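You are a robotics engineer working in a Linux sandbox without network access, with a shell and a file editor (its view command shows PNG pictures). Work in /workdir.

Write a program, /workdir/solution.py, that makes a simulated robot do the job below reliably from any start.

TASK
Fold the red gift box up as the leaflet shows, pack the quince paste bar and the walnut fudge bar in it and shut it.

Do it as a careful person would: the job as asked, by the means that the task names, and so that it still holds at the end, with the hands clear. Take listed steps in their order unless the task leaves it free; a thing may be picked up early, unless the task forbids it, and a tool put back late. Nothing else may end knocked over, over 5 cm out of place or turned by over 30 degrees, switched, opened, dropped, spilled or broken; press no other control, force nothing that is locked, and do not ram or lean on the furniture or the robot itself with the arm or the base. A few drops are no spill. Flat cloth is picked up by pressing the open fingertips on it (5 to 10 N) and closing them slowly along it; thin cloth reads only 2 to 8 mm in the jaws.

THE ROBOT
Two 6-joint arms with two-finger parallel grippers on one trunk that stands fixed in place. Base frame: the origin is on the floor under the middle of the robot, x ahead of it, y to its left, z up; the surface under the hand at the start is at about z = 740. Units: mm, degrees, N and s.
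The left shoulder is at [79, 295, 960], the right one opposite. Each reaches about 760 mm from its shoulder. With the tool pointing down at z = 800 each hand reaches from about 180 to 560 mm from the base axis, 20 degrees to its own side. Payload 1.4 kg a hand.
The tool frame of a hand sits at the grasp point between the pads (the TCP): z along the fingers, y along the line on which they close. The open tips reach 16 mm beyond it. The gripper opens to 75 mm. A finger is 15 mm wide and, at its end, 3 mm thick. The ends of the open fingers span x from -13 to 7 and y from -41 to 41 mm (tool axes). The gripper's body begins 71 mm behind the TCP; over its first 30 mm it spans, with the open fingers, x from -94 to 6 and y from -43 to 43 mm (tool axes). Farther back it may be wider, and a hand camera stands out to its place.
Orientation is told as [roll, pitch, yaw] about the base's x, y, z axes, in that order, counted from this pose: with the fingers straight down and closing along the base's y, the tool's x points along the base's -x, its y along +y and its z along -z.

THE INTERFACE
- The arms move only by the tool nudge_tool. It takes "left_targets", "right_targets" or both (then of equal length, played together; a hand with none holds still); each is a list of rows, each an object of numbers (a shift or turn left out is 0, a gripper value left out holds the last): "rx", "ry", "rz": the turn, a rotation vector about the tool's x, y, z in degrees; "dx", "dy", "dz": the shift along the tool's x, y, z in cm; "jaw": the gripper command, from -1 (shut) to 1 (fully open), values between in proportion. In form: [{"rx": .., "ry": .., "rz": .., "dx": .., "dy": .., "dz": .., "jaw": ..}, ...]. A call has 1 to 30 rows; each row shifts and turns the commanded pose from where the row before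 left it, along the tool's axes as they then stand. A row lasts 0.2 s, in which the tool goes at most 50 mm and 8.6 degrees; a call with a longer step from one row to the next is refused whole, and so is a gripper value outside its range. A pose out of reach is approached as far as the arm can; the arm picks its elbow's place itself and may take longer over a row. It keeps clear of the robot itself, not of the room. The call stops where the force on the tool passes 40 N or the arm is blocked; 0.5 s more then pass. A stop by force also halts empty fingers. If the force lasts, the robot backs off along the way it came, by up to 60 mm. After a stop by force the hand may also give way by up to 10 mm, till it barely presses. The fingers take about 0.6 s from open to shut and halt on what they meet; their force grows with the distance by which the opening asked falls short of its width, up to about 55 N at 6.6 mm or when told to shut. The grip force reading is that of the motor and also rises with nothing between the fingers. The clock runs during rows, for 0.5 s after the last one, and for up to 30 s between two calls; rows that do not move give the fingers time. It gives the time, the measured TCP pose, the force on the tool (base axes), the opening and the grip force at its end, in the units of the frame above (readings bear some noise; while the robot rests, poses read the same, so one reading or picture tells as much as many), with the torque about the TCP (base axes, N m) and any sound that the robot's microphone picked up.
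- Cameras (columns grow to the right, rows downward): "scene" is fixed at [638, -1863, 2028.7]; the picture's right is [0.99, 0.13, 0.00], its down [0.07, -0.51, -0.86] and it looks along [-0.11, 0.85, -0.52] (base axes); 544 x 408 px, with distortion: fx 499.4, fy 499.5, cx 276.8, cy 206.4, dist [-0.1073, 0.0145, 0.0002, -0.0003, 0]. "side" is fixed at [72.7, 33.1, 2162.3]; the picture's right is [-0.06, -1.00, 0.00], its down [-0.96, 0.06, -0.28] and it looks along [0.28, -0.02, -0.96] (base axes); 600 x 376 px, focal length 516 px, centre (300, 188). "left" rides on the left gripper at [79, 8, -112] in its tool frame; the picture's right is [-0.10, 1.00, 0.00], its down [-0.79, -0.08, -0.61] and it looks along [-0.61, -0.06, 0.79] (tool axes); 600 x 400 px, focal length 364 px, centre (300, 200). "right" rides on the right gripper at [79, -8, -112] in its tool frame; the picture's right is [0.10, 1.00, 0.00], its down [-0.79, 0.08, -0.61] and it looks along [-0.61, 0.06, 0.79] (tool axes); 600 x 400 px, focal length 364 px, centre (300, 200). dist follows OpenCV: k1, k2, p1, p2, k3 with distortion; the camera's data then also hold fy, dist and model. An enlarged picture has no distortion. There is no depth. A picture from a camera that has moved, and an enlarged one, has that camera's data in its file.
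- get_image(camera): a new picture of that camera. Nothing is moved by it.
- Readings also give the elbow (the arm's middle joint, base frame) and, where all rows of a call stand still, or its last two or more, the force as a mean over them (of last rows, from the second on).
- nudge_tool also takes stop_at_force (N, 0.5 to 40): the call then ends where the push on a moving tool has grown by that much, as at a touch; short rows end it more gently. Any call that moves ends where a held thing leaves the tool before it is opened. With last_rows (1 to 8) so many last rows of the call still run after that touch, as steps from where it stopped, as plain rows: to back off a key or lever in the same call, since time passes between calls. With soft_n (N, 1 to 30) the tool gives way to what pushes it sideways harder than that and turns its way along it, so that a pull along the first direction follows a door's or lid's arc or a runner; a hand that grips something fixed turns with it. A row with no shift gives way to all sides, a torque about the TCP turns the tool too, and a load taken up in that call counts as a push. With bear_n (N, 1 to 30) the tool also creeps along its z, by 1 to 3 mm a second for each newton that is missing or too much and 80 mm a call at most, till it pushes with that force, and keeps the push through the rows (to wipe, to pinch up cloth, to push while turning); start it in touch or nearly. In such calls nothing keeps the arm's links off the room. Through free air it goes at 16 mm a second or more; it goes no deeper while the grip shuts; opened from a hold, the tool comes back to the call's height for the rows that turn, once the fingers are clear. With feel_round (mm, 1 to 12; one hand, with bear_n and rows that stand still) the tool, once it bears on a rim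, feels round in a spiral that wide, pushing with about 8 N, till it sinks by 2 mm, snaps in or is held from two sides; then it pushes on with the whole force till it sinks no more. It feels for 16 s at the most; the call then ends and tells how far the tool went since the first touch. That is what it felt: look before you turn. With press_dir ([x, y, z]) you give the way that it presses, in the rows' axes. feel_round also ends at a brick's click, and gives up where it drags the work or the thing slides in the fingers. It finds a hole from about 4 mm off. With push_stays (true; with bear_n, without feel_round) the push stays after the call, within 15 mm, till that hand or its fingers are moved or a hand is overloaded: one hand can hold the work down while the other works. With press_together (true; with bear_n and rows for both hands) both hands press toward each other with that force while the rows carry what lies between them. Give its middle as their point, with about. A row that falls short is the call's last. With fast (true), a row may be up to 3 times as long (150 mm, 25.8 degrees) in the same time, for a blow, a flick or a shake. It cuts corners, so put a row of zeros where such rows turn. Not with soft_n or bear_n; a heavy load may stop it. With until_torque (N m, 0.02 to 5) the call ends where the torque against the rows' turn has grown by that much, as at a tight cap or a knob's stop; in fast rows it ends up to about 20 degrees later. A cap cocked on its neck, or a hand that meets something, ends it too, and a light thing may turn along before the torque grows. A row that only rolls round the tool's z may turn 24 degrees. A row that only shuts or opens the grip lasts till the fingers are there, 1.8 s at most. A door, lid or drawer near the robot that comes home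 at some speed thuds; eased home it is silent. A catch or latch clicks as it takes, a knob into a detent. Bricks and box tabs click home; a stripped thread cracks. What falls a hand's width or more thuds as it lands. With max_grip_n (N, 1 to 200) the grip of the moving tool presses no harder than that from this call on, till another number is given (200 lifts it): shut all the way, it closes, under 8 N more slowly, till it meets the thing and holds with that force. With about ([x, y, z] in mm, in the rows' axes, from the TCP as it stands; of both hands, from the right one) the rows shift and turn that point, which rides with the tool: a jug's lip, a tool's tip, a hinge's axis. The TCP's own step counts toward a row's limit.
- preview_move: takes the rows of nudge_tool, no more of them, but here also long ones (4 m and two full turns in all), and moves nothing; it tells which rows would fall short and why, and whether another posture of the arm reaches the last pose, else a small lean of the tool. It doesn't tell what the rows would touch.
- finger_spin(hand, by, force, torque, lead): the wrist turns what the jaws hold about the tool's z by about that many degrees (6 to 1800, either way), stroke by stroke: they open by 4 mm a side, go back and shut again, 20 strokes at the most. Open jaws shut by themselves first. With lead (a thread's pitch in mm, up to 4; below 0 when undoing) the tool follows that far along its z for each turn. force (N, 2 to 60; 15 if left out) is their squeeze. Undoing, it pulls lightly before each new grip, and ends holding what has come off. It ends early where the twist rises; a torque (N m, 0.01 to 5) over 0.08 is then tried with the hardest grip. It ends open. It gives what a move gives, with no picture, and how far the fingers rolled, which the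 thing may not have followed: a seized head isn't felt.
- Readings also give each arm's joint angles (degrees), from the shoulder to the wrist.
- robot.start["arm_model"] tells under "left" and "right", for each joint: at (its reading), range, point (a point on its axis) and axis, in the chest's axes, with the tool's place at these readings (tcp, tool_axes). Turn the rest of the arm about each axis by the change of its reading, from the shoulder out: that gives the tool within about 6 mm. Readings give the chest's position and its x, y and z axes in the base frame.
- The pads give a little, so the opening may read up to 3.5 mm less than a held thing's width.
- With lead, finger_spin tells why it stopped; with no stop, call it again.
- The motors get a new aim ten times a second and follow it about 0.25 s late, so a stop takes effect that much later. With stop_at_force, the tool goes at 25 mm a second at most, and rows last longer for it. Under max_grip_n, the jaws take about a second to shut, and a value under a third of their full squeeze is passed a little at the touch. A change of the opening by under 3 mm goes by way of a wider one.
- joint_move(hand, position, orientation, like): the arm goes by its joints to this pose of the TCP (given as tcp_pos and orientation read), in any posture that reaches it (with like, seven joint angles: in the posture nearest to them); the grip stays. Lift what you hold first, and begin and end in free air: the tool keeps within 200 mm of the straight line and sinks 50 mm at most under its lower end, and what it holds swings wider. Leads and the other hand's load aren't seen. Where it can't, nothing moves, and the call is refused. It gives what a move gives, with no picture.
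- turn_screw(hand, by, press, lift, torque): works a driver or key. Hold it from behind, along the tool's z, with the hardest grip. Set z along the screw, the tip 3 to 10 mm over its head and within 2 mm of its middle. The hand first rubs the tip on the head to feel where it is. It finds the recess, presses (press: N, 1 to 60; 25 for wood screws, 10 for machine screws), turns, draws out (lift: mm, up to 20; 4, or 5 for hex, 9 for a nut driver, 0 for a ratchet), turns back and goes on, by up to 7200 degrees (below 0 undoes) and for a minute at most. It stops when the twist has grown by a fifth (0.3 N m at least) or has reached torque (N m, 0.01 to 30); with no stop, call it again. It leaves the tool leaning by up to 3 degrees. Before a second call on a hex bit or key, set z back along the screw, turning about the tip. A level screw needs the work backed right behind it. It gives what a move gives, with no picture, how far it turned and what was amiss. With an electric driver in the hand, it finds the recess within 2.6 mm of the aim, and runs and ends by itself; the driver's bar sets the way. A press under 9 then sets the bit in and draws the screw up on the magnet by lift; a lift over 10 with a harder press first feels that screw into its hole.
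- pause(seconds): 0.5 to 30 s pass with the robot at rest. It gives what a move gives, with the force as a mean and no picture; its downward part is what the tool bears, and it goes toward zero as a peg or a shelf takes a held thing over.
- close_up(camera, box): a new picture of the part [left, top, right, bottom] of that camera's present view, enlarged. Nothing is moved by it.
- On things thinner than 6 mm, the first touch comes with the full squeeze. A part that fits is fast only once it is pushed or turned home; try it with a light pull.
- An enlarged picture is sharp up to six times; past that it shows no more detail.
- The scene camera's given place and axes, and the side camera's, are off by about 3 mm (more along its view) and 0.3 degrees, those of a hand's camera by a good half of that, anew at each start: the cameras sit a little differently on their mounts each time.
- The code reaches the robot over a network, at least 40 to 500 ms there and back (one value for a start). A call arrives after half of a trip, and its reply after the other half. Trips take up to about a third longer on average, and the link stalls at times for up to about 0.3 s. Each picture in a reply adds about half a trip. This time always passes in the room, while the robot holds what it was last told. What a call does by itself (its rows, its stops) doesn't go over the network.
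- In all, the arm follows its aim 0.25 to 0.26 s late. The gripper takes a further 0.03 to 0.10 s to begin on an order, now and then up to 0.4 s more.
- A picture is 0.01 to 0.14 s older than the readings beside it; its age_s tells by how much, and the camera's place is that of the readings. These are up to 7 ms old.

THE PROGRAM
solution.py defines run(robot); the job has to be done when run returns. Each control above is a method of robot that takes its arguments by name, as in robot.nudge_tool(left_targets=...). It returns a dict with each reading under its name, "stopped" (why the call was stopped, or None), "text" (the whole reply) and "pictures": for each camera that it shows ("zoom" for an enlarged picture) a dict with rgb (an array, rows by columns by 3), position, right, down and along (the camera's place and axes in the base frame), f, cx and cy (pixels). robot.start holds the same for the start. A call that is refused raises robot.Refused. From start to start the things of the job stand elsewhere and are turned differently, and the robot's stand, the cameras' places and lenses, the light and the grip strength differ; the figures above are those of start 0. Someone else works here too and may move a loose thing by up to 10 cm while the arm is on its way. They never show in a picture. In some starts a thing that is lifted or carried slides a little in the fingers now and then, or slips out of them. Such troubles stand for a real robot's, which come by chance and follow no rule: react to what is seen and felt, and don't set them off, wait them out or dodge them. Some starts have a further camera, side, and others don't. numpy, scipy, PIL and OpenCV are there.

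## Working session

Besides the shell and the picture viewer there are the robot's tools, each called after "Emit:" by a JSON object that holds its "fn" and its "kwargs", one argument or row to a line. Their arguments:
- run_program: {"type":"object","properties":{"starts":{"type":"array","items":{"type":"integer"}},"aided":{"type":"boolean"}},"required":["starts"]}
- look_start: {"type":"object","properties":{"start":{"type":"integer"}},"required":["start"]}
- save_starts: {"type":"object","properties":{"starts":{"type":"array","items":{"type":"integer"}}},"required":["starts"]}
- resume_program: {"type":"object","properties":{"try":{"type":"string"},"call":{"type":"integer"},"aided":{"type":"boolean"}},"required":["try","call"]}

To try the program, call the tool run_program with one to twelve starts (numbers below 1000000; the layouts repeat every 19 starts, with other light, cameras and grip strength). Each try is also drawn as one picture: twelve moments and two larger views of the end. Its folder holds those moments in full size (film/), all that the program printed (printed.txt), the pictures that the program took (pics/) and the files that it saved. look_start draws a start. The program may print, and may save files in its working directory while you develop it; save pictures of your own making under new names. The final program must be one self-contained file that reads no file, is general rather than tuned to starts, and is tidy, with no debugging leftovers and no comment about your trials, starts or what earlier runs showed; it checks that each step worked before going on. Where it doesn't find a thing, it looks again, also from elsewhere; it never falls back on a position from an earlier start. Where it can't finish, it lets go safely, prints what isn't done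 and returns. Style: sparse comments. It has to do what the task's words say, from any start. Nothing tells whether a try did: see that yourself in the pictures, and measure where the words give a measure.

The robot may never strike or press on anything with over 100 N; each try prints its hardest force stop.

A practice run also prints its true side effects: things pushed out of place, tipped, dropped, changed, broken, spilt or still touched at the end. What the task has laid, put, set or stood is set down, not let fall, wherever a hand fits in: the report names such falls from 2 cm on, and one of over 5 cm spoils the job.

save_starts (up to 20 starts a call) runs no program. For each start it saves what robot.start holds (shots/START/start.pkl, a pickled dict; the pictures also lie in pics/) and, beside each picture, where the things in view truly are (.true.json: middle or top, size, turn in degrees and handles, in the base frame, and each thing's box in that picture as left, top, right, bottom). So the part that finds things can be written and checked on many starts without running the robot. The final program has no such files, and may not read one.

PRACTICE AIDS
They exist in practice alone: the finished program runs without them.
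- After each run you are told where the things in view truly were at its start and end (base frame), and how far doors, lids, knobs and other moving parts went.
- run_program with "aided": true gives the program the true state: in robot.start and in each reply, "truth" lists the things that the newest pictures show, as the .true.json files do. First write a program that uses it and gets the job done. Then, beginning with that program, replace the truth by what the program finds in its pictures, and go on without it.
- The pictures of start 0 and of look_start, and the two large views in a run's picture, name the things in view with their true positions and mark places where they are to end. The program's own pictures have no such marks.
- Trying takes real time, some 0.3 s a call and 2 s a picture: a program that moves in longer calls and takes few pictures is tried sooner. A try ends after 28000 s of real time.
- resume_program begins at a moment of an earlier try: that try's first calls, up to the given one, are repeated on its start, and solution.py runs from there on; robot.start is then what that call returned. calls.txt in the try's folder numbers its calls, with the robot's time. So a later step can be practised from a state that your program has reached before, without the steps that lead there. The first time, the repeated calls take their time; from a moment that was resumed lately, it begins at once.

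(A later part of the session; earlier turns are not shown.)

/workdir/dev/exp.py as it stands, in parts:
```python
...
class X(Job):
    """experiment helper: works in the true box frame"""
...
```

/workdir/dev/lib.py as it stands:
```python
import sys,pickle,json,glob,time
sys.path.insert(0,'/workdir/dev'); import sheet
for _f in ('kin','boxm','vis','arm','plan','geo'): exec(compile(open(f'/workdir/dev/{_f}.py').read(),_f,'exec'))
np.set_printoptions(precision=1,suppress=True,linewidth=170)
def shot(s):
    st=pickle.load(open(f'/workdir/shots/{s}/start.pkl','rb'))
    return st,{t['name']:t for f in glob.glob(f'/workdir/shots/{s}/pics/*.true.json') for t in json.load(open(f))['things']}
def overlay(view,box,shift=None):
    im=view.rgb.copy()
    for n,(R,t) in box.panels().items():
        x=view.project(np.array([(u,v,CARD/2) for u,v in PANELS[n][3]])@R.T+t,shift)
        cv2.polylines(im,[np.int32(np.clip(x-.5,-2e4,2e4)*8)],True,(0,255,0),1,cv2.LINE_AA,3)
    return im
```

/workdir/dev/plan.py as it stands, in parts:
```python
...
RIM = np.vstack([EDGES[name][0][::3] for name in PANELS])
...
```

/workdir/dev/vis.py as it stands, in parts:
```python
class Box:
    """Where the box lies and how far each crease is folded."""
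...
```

```bash
cd /workdir; for r in 053 058 060 063; do echo == $r; cat runs/${r}_*/printed.txt | sed -E "s/ (lid|tuck|wing.)=[-0-9.]+//g" | cut -c1-210 | head -34; done
```

```text
== 053
pin r 79 tip (30 -7 -5) err (4 5 4) rot (0 -1 -1) F (2 -5 25) w0.0 | fearL=-42 bearL=-17 front=90 back=73 fearR=-42 bearR=-17 box 421,-3,741 -91 0
   look fearL=-42 bearL=-17 front=90 back=73 fearR=-42 bearR=-17 box 421,-3,741 -91 0
bearL l 81 tip (-56 35 26) err (-1 -2 -2) rot (0 0 0) F (-2 -3 2) w0.1 | fearL=-42 bearL=140 front=90 back=70 fearR=-42 bearR=-17 box 422,-3,741 -91 0
bearL l 82 tip (-56 36 26) err (-2 -3 -2) rot (0 0 -1) F (-2 -3 3) w0.1 | fearL=-42 bearL=140 front=90 back=70 fearR=-42 bearR=-16 box 422,-3,741 -91 0
bearL off l 83 tip (-178 27 76) err (2 3 3) rot (1 0 0) F (1 -2 -2) w0.1 | fearL=-42 bearL=82 front=90 back=71 fearR=-42 bearR=-16 box 422,-3,741 -91 0
fearL l 84 tip (-49 -42 24) err (-8 15 -1) rot (2 2 2) F (-1 5 -3) w0.1 | fearL=167 bearL=82 front=81 back=71 fearR=-42 bearR=-16 box 422,-3,741 -91 0
fearL l 85 tip (-49 -42 24) err (-8 15 0) rot (2 2 2) F (0 4 -1) w0.1 | fearL=168 bearL=82 front=81 back=71 fearR=-42 bearR=-16 box 422,-3,741 -91 0
fearL off l 86 tip (-176 -29 79) err (0 4 0) rot (1 0 0) F (1 -1 -1) w0.1 | fearL=99 bearL=82 front=81 back=71 fearR=-42 bearR=-16 box 422,-3,741 -91 0
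MARK earsL 86
back up l 87 tip (-114 57 112) err (2 -4 2) rot (0 -1 -1) F (-2 5 -2) w0.1 | fearL=99 bearL=82 front=81 back=93 fearR=-42 bearR=-16 box 422,-3,741 -91 0
front up l 88 tip (-61 -58 57) err (-1 8 -2) rot (1 0 1) F (-1 -6 3) w0.1 | fearL=98 bearL=82 front=93 back=86 fearR=-42 bearR=-16 box 422,-3,741 -91 0
squared l 89 tip (-159 -29 172) err (1 -2 -2) rot (-1 0 0) F (1 0 -2) w0.1 | fearL=98 bearL=82 front=92 back=86 fearR=-42 bearR=-16 box 423,-3,741 -91 0
MARK square 89
scoop up l 91 tip (-208 -6 46) err (-6 0 -1) rot (0 1 0) F (-5 1 -1) w75.1 | innerL=13 topL=14 fearL=98 outerL=8 bearL=82 front=92 back=86 fearR=-42 bearR=-16 box 423,-3,741 -91 0
scoop l 92 tip (-231 -7 30) err (-1 1 2) rot (0 0 1) F (2 4 -1) w75.1 | fearL=98 outerL=0.8 bearL=82 front=92 back=86 fearR=-42 bearR=-16 box 423,-3,741 -91 0
catch l 93 tip (-217 -11 10) err (-2 5 -1) rot (1 0 0) F (-3 4 -1) w75.1 | innerL=1.9 topL=2.2 fearL=98 outerL=2.7 bearL=82 front=92 back=86 fearR=-42 bearR=-16 box 423,-3,741 -91 0
deep l 94 tip (-201 -9 6) err (-2 3 0) rot (0 1 0) F (-3 1 2) w75.1 | innerL=2.7 topL=3 fearL=98 outerL=5 bearL=82 front=92 back=86 fearR=-42 bearR=-16 box 423,-3,741 -91 0
side 45 l 95 tip (-163 -9 84) err (-5 3 -3) rot (1 2 1) F (-1 0 -3) w75.1 | innerL=7 topL=8 fearL=98 outerL=42 bearL=82 front=92 back=86 fearR=-42 bearR=-16 box 423,-3,741 -91 0
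side 90 l 96 tip (-83 -10 117) err (-6 4 -2) rot (1 1 0) F (-1 0 -2) w30.2 | innerL=6 topL=6 fearL=98 outerL=87 bearL=89 front=92 back=83 fearR=-42 bearR=-16 box 423,-3,741 -91 0
side off l 97 tip (-218 -7 154) err (2 1 0) rot (0 -1 0) F (-1 -1 -1) w30.2 | innerL=1.4 fearL=98 outerL=45 bearL=82 front=92 back=83 fearR=-42 bearR=-16 box 423,-2,741 -91 0
MARK outer 97
roll 0 l 98 tip (-86 -11 114) err (-6 5 -1) rot (1 1 1) F (-1 -1 -2) w0.0 | innerL=2.5 topL=3 fearL=98 outerL=88 bearL=89 front=92 back=82 fearR=-42 bearR=-16 box 423,-2,741 -91 0
roll 0 l 99 tip (-78 -11 115) err (-7 5 -2) rot (0 1 1) F (0 3 -1) w75.1 | innerL=5 topL=6 fearL=98 outerL=90 bearL=90 front=92 back=82 fearR=-42 bearR=-16 box 423,-2,741 -91 0
roll 20 l 100 tip (-65 -11 109) err (-3 5 1) rot (1 0 0) F (-3 -1 -2) w74.9 | innerL=12 topL=14 fearL=98 outerL=91 bearL=92 front=92 back=82 fearR=-42 bearR=-16 box 423,-2,741 -91 0
roll 45 l 101 tip (-48 -11 95) err (-4 5 6) rot (1 0 0) F (-3 -3 1) w75.0 | innerL=14 topL=40 fearL=98 outerL=91 bearL=92 front=92 back=82 fearR=-42 bearR=-16 box 423,-2,741 -91 0
roll 70 l 102 tip (-40 -11 77) err (-1 5 8) rot (1 -1 0) F (-2 -3 3) w75.1 | innerL=14 topL=64 fearL=98 outerL=90 bearL=91 front=92 back=82 fearR=-42 bearR=-16 box 423,-2,741 -91 0
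roll 95 l 103 tip (-42 -11 66) err (5 5 0) rot (1 -1 0) F (-4 -6 9) w74.8 | innerL=25 topL=67 fearL=98 outerL=90 bearL=90 front=92 back=82 fearR=-42 bearR=-16 box 423,-2,741 -91 0
roll 120 l 104 tip (-45 -9 65) err (4 3 -18) rot (0 -1 1) F (-6 -11 18) w65.6 | innerL=24 topL=68 fearL=98 outerL=90 bearL=90 front=93 back=82 fearR=-42 bearR=-16 box 423,-2,741 -91 0
roll 140 l 105 tip (-47 -9 63) err (-3 3 -29) rot (-1 0 2) F (-2 -11 28) w48.2 | innerL=24 topL=68 fearL=98 outerL=90 bearL=90 front=93 back=82 fearR=-42 bearR=-16 box 423,-2,741 -91 0
real time 150.0 calls 106
Traceback (most recent call last):
== 058
   look innerL=100 topL=79 fearL=90 outerL=90 bearL=89 front=86 back=83 fearR=-42 box 424,-2,741 -91 0
bearR r 125 tip (53 39 25) err (0 -6 -1) rot (0 0 1) F (1 -3 3) w0.0 g36 | innerL=100 topL=79 fearL=90 outerL=90 bearL=89 front=86 back=83 fearR=-42 bearR=159 box 425,-2,741 -91 0
bearR r 126 tip (53 40 25) err (0 -6 -1) rot (0 0 1) F (1 -3 2) w0.0 g35 | innerL=100 topL=79 fearL=90 outerL=90 bearL=89 front=86 back=83 fearR=-42 bearR=160 box 425,-2,741 -91 0
bearR off r 127 tip (178 27 78) err (-2 3 1) rot (1 0 0) F (0 -1 -1) w0.0 g36 | innerL=100 topL=79 fearL=90 outerL=90 bearL=89 front=86 back=83 bearR=94 box 425,-2,741 -92 0
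fearR r 128 tip (50 -41 25) err (8 13 -1) rot (2 -2 -2) F (0 4 -2) w0.0 g36 | innerL=100 topL=79 fearL=89 outerL=90 bearL=89 front=85 back=83 fearR=167 bearR=94 box 426,-2,741 -91 0
fearR r 129 tip (50 -41 25) err (7 13 -1) rot (1 -2 -2) F (0 5 -3) w0.0 g35 | innerL=100 topL=79 fearL=89 outerL=90 bearL=89 front=85 back=83 fearR=167 bearR=94 box 426,-2,741 -91 0
fearR off r 130 tip (175 -30 76) err (1 3 3) rot (1 0 0) F (-1 1 -2) w0.0 g35 | innerL=100 topL=79 fearL=89 outerL=90 bearL=89 front=85 back=83 fearR=98 bearR=94 box 426,-2,741 -91 0
MARK earsR 130
scoop up r 132 tip (209 -8 47) err (5 2 -2) rot (1 -1 0) F (4 0 -2) w75.0 g0 | innerL=100 topL=79 fearL=89 outerL=90 bearL=89 front=85 back=83 fearR=98 outerR=8 topR=14 innerR=13 bearR=94 box 426,-2,741 -91 0
scoop r 133 tip (231 -3 30) err (2 1 2) rot (0 0 0) F (-2 4 -1) w75.0 g0 | innerL=100 topL=79 fearL=89 outerL=90 bearL=89 front=85 back=83 fearR=98 outerR=0.7 topR=-0.6 innerR=-0.7 bearR=94 box 426,-2,741 -92 0
catch r 134 tip (219 -7 9) err (1 5 0) rot (1 0 0) F (3 4 -2) w75.0 g0 | innerL=100 topL=79 fearL=89 outerL=90 bearL=89 front=85 back=83 fearR=98 outerR=2.2 topR=1.9 innerR=1.6 bearR=94 box 426,-2,741 -92 0
deep r 135 tip (220 -9 3) err (-16 1 3) rot (2 1 4) F (12 -4 9) w75.0 g0 | innerL=100 topL=79 fearL=89 outerL=90 bearL=89 front=85 back=83 fearR=98 outerR=0.6 topR=1.1 innerR=0.9 bearR=94 box 428,-1,741 -91 0
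side 45 r 136 tip (165 -8 87) err (4 0 -7) rot (0 -1 -1) F (2 -1 -1) w75.0 g0 | innerL=100 topL=79 fearL=89 outerL=90 bearL=89 front=85 back=83 fearR=98 outerR=15 topR=32 innerR=34 box 428,-1,741 -91 0
side 90 r 137 tip (81 -14 115) err (8 6 0) rot (1 -1 -1) F (0 -1 -1) w30.3 g0 | innerL=100 topL=79 fearL=89 outerL=90 bearL=89 front=85 back=83 fearR=98 bearR=94 box 428,-2,741 -91 0
side off r 138 tip (218 -10 155) err (-2 2 -1) rot (0 1 0) F (1 -2 -1) w30.3 g0 | innerL=100 topL=79 fearL=89 outerL=90 bearL=89 front=85 back=83 fearR=98 bearR=94 box 428,-2,741 -91 0
MARK outerR 138
roll 0 r 139 tip (86 -14 115) err (7 5 -2) rot (1 -1 -1) F (0 0 -2) w0.2 g38 | innerL=100 topL=79 fearL=89 outerL=90 bearL=89 front=85 back=83 fearR=98 outerR=0.5 bearR=94 box 429,-2,741 -91 0
roll 0 r 140 tip (78 -14 114) err (8 5 -1) rot (0 -1 -2) F (-2 4 -1) w75.1 g0 | innerL=100 topL=79 fearL=89 outerL=90 bearL=89 front=85 back=83 fearR=98 outerR=0.5 topR=10 bearR=94 box 429,-2,741 -91 0
roll 20 r 141 tip (60 -19 110) err (9 10 1) rot (1 -1 -2) F (1 -1 -2) w75.1 g0 | innerL=100 topL=79 fearL=89 outerL=90 bearL=89 front=85 back=83 fearR=98 outerR=0.5 topR=10 bearR=94 box 429,-2,741 -91 0
roll 45 r 142 tip (50 -25 88) err (3 16 13) rot (3 0 -1) F (2 -3 0) w75.1 g0 | innerL=100 topL=79 fearL=89 outerL=90 bearL=89 front=85 back=83 fearR=98 outerR=0.5 topR=10 bearR=94 box 429,-2,741 -91 0
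roll 70 r 143 tip (48 -24 65) err (-6 15 20) rot (3 2 0) F (1 -2 1) w75.1 g0 | innerL=100 topL=79 fearL=89 outerL=90 bearL=89 front=85 back=83 fearR=98 outerR=0.5 topR=10 bearR=94 box 429,-2,741 -91 0
roll 95 r 144 tip (53 -22 44) err (-15 13 22) rot (3 3 1) F (3 -3 0) w75.1 g0 | innerL=100 topL=79 fearL=89 outerL=90 bearL=89 front=85 back=83 fearR=98 outerR=0.5 topR=10 innerR=11 bearR=94 box 429,-2,741 -91 
roll 120 r 145 tip (67 -19 26) err (-24 10 21) rot (3 5 2) F (3 -3 1) w66.1 g0 | innerL=100 topL=79 fearL=89 outerL=90 bearL=89 front=85 back=83 fearR=98 outerR=0.5 topR=10 innerR=11 bearR=94 box 429,-2,741 -91
roll 140 r 146 tip (78 -16 16) err (-26 7 19) rot (1 5 2) F (-1 0 2) w48.0 g0 | innerL=100 topL=79 fearL=89 outerL=90 bearL=89 front=85 back=83 fearR=98 outerR=0.5 topR=10 innerR=11 bearR=94 box 429,-2,741 -91 
roll 160 r 147 tip (87 -11 15) err (-22 2 10) rot (0 4 1) F (-1 0 2) w28.1 g0 | innerL=100 topL=79 fearL=89 outerL=90 bearL=89 front=85 back=83 fearR=88 outerR=0.5 topR=10 innerR=11 bearR=94 box 429,-2,741 -91 
w15 r 148 tip (87 -13 25) err (-3 4 5) rot (1 1 0) F (-3 2 -2) w14.9 g0 | innerL=100 topL=79 fearL=89 outerL=90 bearL=89 front=85 back=83 fearR=82 outerR=0.5 topR=10 innerR=11 bearR=94 box 429,-2,741 -91 0
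pinched r 149 tip (86 -13 25) err (-2 4 5) rot (1 0 0) F (-3 2 0) w2.6 g7 | innerL=100 topL=79 fearL=89 outerL=90 bearL=89 front=85 back=83 fearR=90 topR=10 innerR=11 bearR=94 box 429,-2,741 -91 0
down r 150 tip (85 -16 1) err (-1 7 23) rot (1 -1 -1) F (-1 0 13) w2.7 g8 | innerL=100 topL=79 fearL=90 outerL=90 bearL=90 front=91 back=83 fearR=90 topR=10 innerR=11 bearR=94 box 429,-2,741 -91 0
open r 151 tip (91 -18 4) err (-7 9 20) rot (2 1 -1) F (1 -1 -2) w26.1 g0 | innerL=100 topL=79 fearL=90 outerL=90 bearL=89 front=91 back=83 fearR=90 topR=10 innerR=11 bearR=94 box 429,-2,741 -91 0
rolled r 152 tip (87 -56 151) err (-3 2 -1) rot (0 1 0) F (0 2 -1) w48.1 g0 | innerL=100 topL=79 fearL=90 outerL=90 bearL=89 front=90 back=83 fearR=90 bearR=94 box 429,-2,741 -91 0
MARK rollR 152
   look innerL=100 topL=79 fearL=90 outerL=90 bearL=89 front=90 back=83 fearR=90 bearR=94 box 429,-2,741 -91 0
real time 151.5 calls 153
== 060
   look innerL=100 topL=79 outerL=90 front=85 back=83 fearR=98 bearR=94 box 426,-2,741 -91 0
scoop up r 134 tip (178 -9 64) err (25 4 -1) rot (1 -5 -2) F (1 0 -2) w75.1 g0 | innerL=100 topL=79 outerL=90 front=85 back=83 fearR=98 outerR=0.7 topR=0.5 innerR=-1.5 bearR=94 box 426,-2,741 -91 0
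scoop r 135 tip (239 -4 13) err (0 -1 1) rot (-1 0 -1) F (-1 -2 2) w75.1 g0 | innerL=100 topL=79 outerL=90 front=85 back=83 fearR=98 outerR=0.7 topR=0.5 innerR=-1.5 bearR=94 box 426,-3,741 -91 0
deep r 136 tip (221 6 0) err (-21 -12 5) rot (-3 4 3) F (11 0 6) w75.1 g0 | innerL=100 topL=79 outerL=90 front=85 back=83 fearR=98 outerR=0.5 topR=0.8 innerR=-1.4 bearR=94 box 427,-2,741 -91 0
scoop up r 138 tip (189 -8 66) err (14 2 -3) rot (1 -2 -1) F (1 1 -1) w75.1 g0 | innerL=100 topL=79 outerL=90 front=85 back=83 fearR=98 outerR=10 topR=36 innerR=13 bearR=94 box 427,-2,741 -91 0
scoop r 139 tip (240 -2 13) err (0 -4 1) rot (-1 0 -1) F (0 -2 1) w75.1 g0 | innerL=100 topL=79 outerL=90 front=85 back=83 fearR=98 topR=15 innerR=1.2 bearR=94 box 427,-2,741 -91 0
deep r 140 tip (196 -9 4) err (3 3 1) rot (0 0 0) F (1 1 2) w75.1 g0 | innerL=100 topL=79 outerL=90 front=85 back=83 fearR=98 outerR=0.9 topR=16 innerR=1.6 bearR=94 box 427,-3,741 -91 0
side 45 r 141 tip (163 -12 82) err (5 5 -2) rot (1 -1 -1) F (1 0 -3) w75.1 g0 | innerL=100 topL=79 outerL=90 front=85 back=83 fearR=98 outerR=35 topR=25 innerR=6 bearR=94 box 428,-3,741 -91 0
side 90 r 142 tip (82 -11 116) err (6 4 -1) rot (0 -1 -1) F (1 -2 -2) w30.4 g0 | innerL=100 topL=79 outerL=90 front=85 back=83 fearR=98 outerR=78 topR=26 innerR=7 bearR=94 box 428,-3,741 -91 0
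side off r 143 tip (219 -9 155) err (-2 2 -1) rot (0 0 0) F (0 -1 -2) w30.4 g0 | innerL=100 topL=79 outerL=90 front=85 back=83 fearR=98 outerR=40 topR=16 innerR=2.3 bearR=94 box 428,-3,741 -91 0
MARK outerR 143
roll 0 r 144 tip (87 -12 114) err (6 5 -1) rot (1 0 -1) F (1 0 -3) w0.0 g38 | innerL=100 topL=79 outerL=90 front=85 back=83 fearR=98 outerR=81 topR=20 innerR=4 bearR=94 box 428,-3,741 -91 0
roll 0 r 145 tip (77 -10 117) err (8 3 -4) rot (0 -1 -1) F (-1 3 -1) w74.8 g0 | innerL=100 topL=79 outerL=90 front=85 back=83 fearR=98 outerR=83 topR=24 innerR=6 bearR=94 box 428,-3,741 -91 0
roll 20 r 146 tip (61 -13 112) err (9 6 -1) rot (1 -1 -2) F (1 -2 -2) w74.7 g0 | innerL=100 topL=79 outerL=90 front=85 back=83 fearR=98 outerR=91 topR=25 innerR=6 bearR=94 box 428,-3,741 -91 0
roll 45 r 147 tip (46 -13 98) err (7 6 3) rot (1 0 -1) F (3 -3 2) w74.8 g0 | innerL=100 topL=79 outerL=90 front=85 back=83 fearR=98 outerR=91 topR=40 innerR=13 bearR=95 box 428,-3,741 -91 0
roll 70 r 148 tip (38 -13 78) err (4 6 7) rot (1 0 0) F (1 -3 3) w74.8 g0 | innerL=100 topL=79 outerL=90 front=85 back=83 fearR=98 outerR=91 topR=64 innerR=13 bearR=94 box 428,-3,741 -91 0
roll 95 r 149 tip (43 -13 55) err (-5 6 11) rot (2 1 1) F (3 -3 3) w74.8 g0 | innerL=100 topL=79 outerL=90 front=85 back=83 fearR=98 outerR=88 topR=85 innerR=21 bearR=94 box 428,-3,741 -91 0
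roll 120 r 150 tip (55 -13 32) err (-12 6 15) rot (2 2 1) F (1 -3 2) w66.4 g0 | innerL=100 topL=79 outerL=90 front=85 back=83 fearR=90 outerR=88 topR=89 innerR=51 bearR=89 box 428,-3,741 -91 0
roll 140 r 151 tip (64 -8 23) err (-12 1 11) rot (0 2 2) F (-2 0 4) w48.2 g0 | innerL=100 topL=79 outerL=90 front=85 back=83 fearR=89 outerR=89 topR=89 innerR=64 bearR=90 box 428,-3,741 -91 0
roll 160 r 152 tip (71 -7 20) err (-7 -1 5) rot (-1 2 1) F (-2 0 3) w28.1 g0 | innerL=100 topL=79 outerL=90 front=85 back=83 fearR=89 outerR=89 topR=89 innerR=76 bearR=89 box 428,-3,741 -91 0
real time 99.5 calls 153
Traceback (most recent call last):
  File "solution.py", line 957, in run
    try: go(robot)
         ~~^^^^^^^
  File "solution.py", line 1033, in go
    if DRY or x.T['outerR']>30: x.roll_side(1); x.mark('rollR'); x.look(w=200)
                                ~~~~~~~~~~~^^^
  File "solution.py", line 914, in roll_side
    self.rig.move({arm: [pinch(15, 0, 30)]}, 40, rest=3)
== 063
   look innerL=100 topL=79 outerL=90 front=85 back=83 fearR=98 outerR=40 topR=16 innerR=1.4 bearR=94 box 428,-3,741 -91 0
roll 0 r 146 tip (87 -10 113) err (7 5 0) rot (1 0 -1) F (1 0 -2) w0.0 g38 | innerL=100 topL=79 outerL=90 front=85 back=83 fearR=98 outerR=82 topR=20 innerR=2.7 bearR=94 box 428,-3,741 -91 0
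roll 115 r 147 tip (53 -10 38) err (-11 5 13) rot (1 2 0) F (1 -2 1) w74.8 g0 | innerL=100 topL=79 outerL=90 front=85 back=83 fearR=90 outerR=87 topR=80 innerR=54 bearR=89 box 428,-3,741 -91 0
roll 140 r 148 tip (65 -3 25) err (-13 -2 10) rot (0 2 1) F (-1 0 3) w50.6 g0 | innerL=100 topL=79 outerL=90 front=85 back=83 fearR=89 outerR=89 topR=89 innerR=65 bearR=90 box 428,-3,741 -91 0
roll 160 r 149 tip (72 -2 21) err (-7 -3 4) rot (-1 1 1) F (-2 0 3) w28.5 g1 | innerL=100 topL=79 outerL=90 front=85 back=83 fearR=89 outerR=89 topR=89 innerR=76 bearR=89 box 428,-3,741 -91 0
home r 150 tip (84 -1 26) err (1 -4 0) rot (0 0 0) F (-1 2 2) w8.9 g24 | innerL=100 topL=79 outerL=90 front=85 back=83 fearR=90 outerR=90 topR=70 innerR=110 bearR=90 box 428,-3,741 -91 0
w14 r 151 tip (85 -4 25) err (0 -2 3) rot (0 0 0) F (-2 1 -2) w13.3 g0 | innerL=100 topL=79 outerL=90 front=85 back=83 fearR=90 outerR=90 topR=69 innerR=109 bearR=90 box 429,-3,741 -91 0
pinched r 152 tip (84 -5 25) err (0 0 3) rot (0 0 0) F (-2 3 0) w8.5 g27 | innerL=100 topL=79 outerL=90 front=85 back=83 fearR=90 outerR=90 topR=71 innerR=109 bearR=90 box 428,-4,742 -91 0
down r 153 tip (84 -9 17) err (0 4 7) rot (0 -1 -1) F (0 -3 25) w8.7 g27 | innerL=100 topL=79 outerL=90 front=85 back=83 fearR=90 outerR=90 topR=72 innerR=108 bearR=90 box 428,-4,741 -91 0
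open r 154 tip (87 -9 17) err (-3 3 7) rot (0 0 0) F (2 -3 1) w25.8 g0 | innerL=100 topL=79 outerL=90 front=85 back=83 fearR=90 outerR=90 topR=72 innerR=107 bearR=90 box 429,-4,741 -91 0
rolled r 155 tip (87 -54 151) err (-3 3 -1) rot (0 1 0) F (-1 1 -1) w47.8 g0 | innerL=100 topL=79 outerL=90 front=85 back=83 fearR=90 outerR=90 topR=72 innerR=107 bearR=90 box 429,-4,741 -91 0
MARK rollR 155
   look innerL=100 topL=79 outerL=90 front=85 back=83 fearR=90 outerR=90 topR=72 innerR=107 bearR=90 box 429,-4,741 -91 0
behind r 158 tip (120 95 121) err (3 1 10) rot (0 0 0) F (0 5 -1) w0.1 g37 | innerL=100 topL=79 outerL=90 front=85 back=83 fearR=90 outerR=90 topR=72 innerR=107 bearR=90 box 429,-4,741 -91 0
wing -8 r 159 tip (118 82 132) err (1 2 -1) rot (0 0 0) F (0 -5 0) w40.0 g0 | innerL=100 topL=79 outerL=90 front=85 back=83 fearR=90 outerR=90 topR=72 innerR=107 bearR=90 box 429,-4,741 -91 0
wing 8 r 160 tip (119 68 130) err (0 4 1) rot (1 0 0) F (1 -6 1) w74.8 g0 | innerL=100 topL=79 outerL=90 front=85 back=84 fearR=90 outerR=90 topR=72 innerR=107 bearR=90 box 429,-4,741 -91 0
wing 30 r 161 tip (113 55 121) err (1 1 10) rot (0 0 0) F (3 6 -1) w74.7 g0 | innerL=100 topL=79 outerL=90 front=85 back=85 fearR=90 outerR=90 topR=73 innerR=106 bearR=90 box 429,-4,741 -91 0
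wing 55 r 162 tip (100 41 123) err (3 2 8) rot (0 0 0) F (2 5 -1) w74.7 g0 | innerL=100 topL=79 outerL=90 front=85 back=85 fearR=90 outerR=90 topR=73 innerR=106 bearR=90 box 429,-4,741 -91 0
wing 80 r 163 tip (82 34 124) err (3 1 7) rot (1 0 0) F (3 6 -2) w74.8 g0 | innerL=100 topL=79 outerL=90 front=85 back=85 outerR=90 topR=73 innerR=106 bearR=90 box 429,-4,741 -91 0
wing 100 r 164 tip (66 31 124) err (4 3 7) rot (1 0 0) F (1 0 -1) w74.8 g0 | innerL=100 topL=79 outerL=90 front=85 back=85 outerR=90 topR=73 innerR=106 bearR=90 box 429,-4,741 -91 0
wing 120 r 165 tip (53 39 136) err (4 0 -5) rot (0 0 0) F (2 -6 1) w65.9 g0 | innerL=100 topL=79 outerL=90 front=85 back=85 outerR=90 topR=73 innerR=106 bearR=90 box 429,-4,741 -91 0
wing 140 r 166 tip (45 48 128) err (0 0 3) rot (1 0 1) F (2 4 -1) w44.2 g0 | innerL=100 topL=79 outerL=90 front=85 back=85 outerR=90 topR=73 innerR=106 bearR=90 box 429,-4,741 -91 0
wing 155 r 167 tip (40 57 126) err (-1 0 6) rot (1 0 0) F (2 5 0) w22.2 g0 | innerL=100 topL=79 outerL=90 front=85 back=84 outerR=90 topR=73 innerR=106 bearR=90 box 429,-4,741 -91 0
held r 168 tip (40 57 125) err (-1 0 6) rot (1 0 0) F (2 6 0) w22.2 g0 | innerL=100 topL=79 outerL=90 front=85 back=84 outerR=90 topR=73 innerR=106 bearR=90 box 429,-4,741 -91 0
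wing off r 170 tip (141 -37 127) err (2 1 4) rot (0 0 -1) F (0 4 -1) w0.0 g38 | innerL=100 topL=79 outerL=90 front=85 back=84 fearR=90 outerR=90 topR=73 innerR=106 bearR=90 box 429,-4,741 -91 0
MARK wingR 170
   look innerL=100 topL=79 fearL=89 outerL=90 front=85 back=84 fearR=90 outerR=90 topR=73 innerR=106 bearR=90 box 429,-4,741 -91 0
real time 89.2 calls 171
```

```bash
cd /workdir; mkdir -p dev/v1; cp dev/job.py dev/job2.py dev/job3.py dev/exp.py dev/vis.py dev/arm.py dev/plan.py dev/v1/; python3 - <<'E'
import sys; sys.path.insert(0,'dev')
from lib import *
for s in range(19):
    st,T=shot(s)
    b=T['red gift box']; box=Box(*b['centre'][:2],b['yaw']); X=RIM@box.R[0]+box['x']; Y=RIM@box.R[1]+box['y']
    q,w=[T.get(n) for n in ('quince paste bar','walnut fudge bar')]
    print(s,'box',b['centre'][:2],b['yaw'],'x %d..%d y %d..%d'%(X.min(),X.max(),Y.min(),Y.max()),'q',q and (q['centre'][:2],q['yaw']),'w',w and (w['centre'][:2],w['yaw']), [n for n in T if 'gift' not in n and 'bar' not in n], np.round(st['left_tcp_pos']),np.round(st['right_tcp_pos']))
print(st['text'][:1500])
E
grep -l search_blank dev/t*.py; cat dev/t13.py
```

```text
0 box [435.0, 115.0] 162.0 x 207..662 y -170..258 q ([457.0, 444.0], -89.0) w ([436.0, -278.0], -136.0) [] [322. 228. 950.] [ 368. -459.  952.]
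1 box [463.0, 174.0] -92.0 x 341..747 y -51..399 q ([502.0, 528.0], -118.0) w ([557.0, -298.0], 82.0) [] [294. 266. 974.] [ 301. -395.  949.]
2 box [497.0, 45.0] -157.0 x 274..719 y -236..193 q ([515.0, 239.0], -14.0) w ([487.0, -376.0], 42.0) [] [326. 521. 955.] [ 352. -177.  952.]
3 box [427.0, -131.0] -100.0 x 294..714 y -359..97 q ([458.0, 297.0], 46.0) w ([523.0, -435.0], -40.0) [] [370. 456. 953.] [ 216. -501. 1005.]
4 box [434.0, -36.0] -34.0 x 222..654 y -200..230 q ([452.0, 294.0], -84.0) w ([475.0, -403.0], -110.0) [] [326.  81. 952.] [ 282. -179. 1012.]
5 box [426.0, 27.0] -126.0 x 256..688 y -196..235 q ([376.0, 271.0], 133.0) w ([431.0, -426.0], 148.0) [] [306. 127. 951.] [ 347. -185.  952.]
6 box [447.0, 165.0] -122.0 x 288..716 y -52..379 q ([642.0, 391.0], -72.0) w ([502.0, -162.0], 150.0) [] [252. 590. 951.] [ 377. -439.  951.]
7 box [501.0, 67.0] 128.0 x 242..675 y -159..271 q ([561.0, 396.0], -19.0) w ([568.0, -261.0], 50.0) [] [ 238.  487. 1013.] [ 349. -487.  951.]
8 box [459.0, -5.0] 138.0 x 224..656 y -254..179 q ([347.0, 443.0], 88.0) w ([284.0, -345.0], 162.0) [] [316. 532. 952.] [ 300. -143.  992.]
9 box [361.0, 122.0] -64.0 x 209..639 y -98..342 q ([380.0, 521.0], 173.0) w ([328.0, -154.0], -80.0) [] [352. 340. 952.] [ 308. -373.  949.]
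10 box [448.0, 83.0] -67.0 x 299..729 y -139..305 q ([451.0, 516.0], -7.0) w ([390.0, -251.0], -54.0) [] [300. 258. 950.] [325. -75. 951.]
11 box [420.0, 75.0] -59.0 x 263..691 y -139..290 q ([486.0, 343.0], -61.0) w ([338.0, -223.0], 87.0) [] [236. 498. 980.] [317. -94. 952.]
12 box [442.0, 135.0] -96.0 x 315..729 y -92..362 q ([611.0, 311.0], 65.0) w ([532.0, -299.0], 38.0) [] [284. 568. 951.] [ 289. -427.  999.]
13 box [404.0, 202.0] -60.0 x 248..676 y -14..418 q ([453.0, 518.0], 40.0) w ([361.0, -182.0], 0.0) [] [346. 324. 976.] [269.  17. 952.]
14 box [474.0, 206.0] -67.0 x 325..755 y -16..428 q ([515.0, 434.0], -116.0) w ([407.0, -271.0], 98.0) [] [ 196.  515. 1025.] [271. -42. 982.]
15 box [425.0, 115.0] -116.0 x 272..703 y -106..336 q ([482.0, 429.0], 139.0) w ([601.0, -161.0], 143.0) [] [362. 300. 950.] [ 297. -405.  950.]
16 box [363.0, -12.0] -96.0 x 236..650 y -239..215 q ([473.0, 336.0], -87.0) w ([471.0, -267.0], 3.0) [] [306. 127. 951.] [ 342. -186.  952.]
17 box [458.0, -45.0] -49.0 x 276..709 y -244..186 q ([435.0, 341.0], -130.0) w ([392.0, -300.0], -36.0) [] [ 260.   88. 1010.] [ 257. -473.  979.]
18 box [345.0, 61.0] -65.0 x 194..624 y -160..282 q ([288.0, 321.0], -3.0) w ([330.0, -336.0], 119.0) [] [330. 216. 995.] [ 309. -123.  951.]
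time_s: 0.0
left_tcp_pos: [330.4, 215.5, 994.7]
left_orientation: [-0.9, 0.1, -0.4]
left_wrist_force: [-0.4, 0.0, 0.1]
left_wrist_torque: [-0.01, 0.02, -0.02]
left_width: 74.7
left_grip_force: 0.1
left_joint angles: [14.7, 11.6, 0.0, 88.4, 79.8, 89.2, 14.2]
left_elbow: [132.1, 283.9, 1218.1]
right_tcp_pos: [308.7, -123.0, 950.6]
right_orientation: [0.9, 0.3, 0.6]
right_wrist_force: [-0.6, 0.9, 0.6]
right_wrist_torque: [0.02, -0.01, 0.01]
right_width: 74.9
right_grip_force: 0.1
right_joint angles: [30.9, 15.4, 0.0, 93.7, 70.7, 89.1, 30.2]
right_elbow: [135.7, -253.6, 1217.2]
chest position: [-0.2, 0.0, 960.0]
chest axes: [[1.0, 0.0, 0.0], [0.0, 1.0, 0.0], [0.0, 0.0, 1.0]]
dev/t7.py
dev/t8.py
from t12 import *
l10=sheet.load(10); l14=sheet.load(14); l15=sheet.load(17)
for i,h,Q,q0,q,F in trace(l10+l14[1:21]+l15[1:]):
    if h=='left' and i>69: print(i,len(Q)-1,'q',np.degrees(q).round(),'moved',np.degrees(q-q0),'cmdmoved',np.degrees(Q[-1]-Q[0]),'err',np.degrees(Q[-1]-q),F)
print(l15[6][2]['text'])
```

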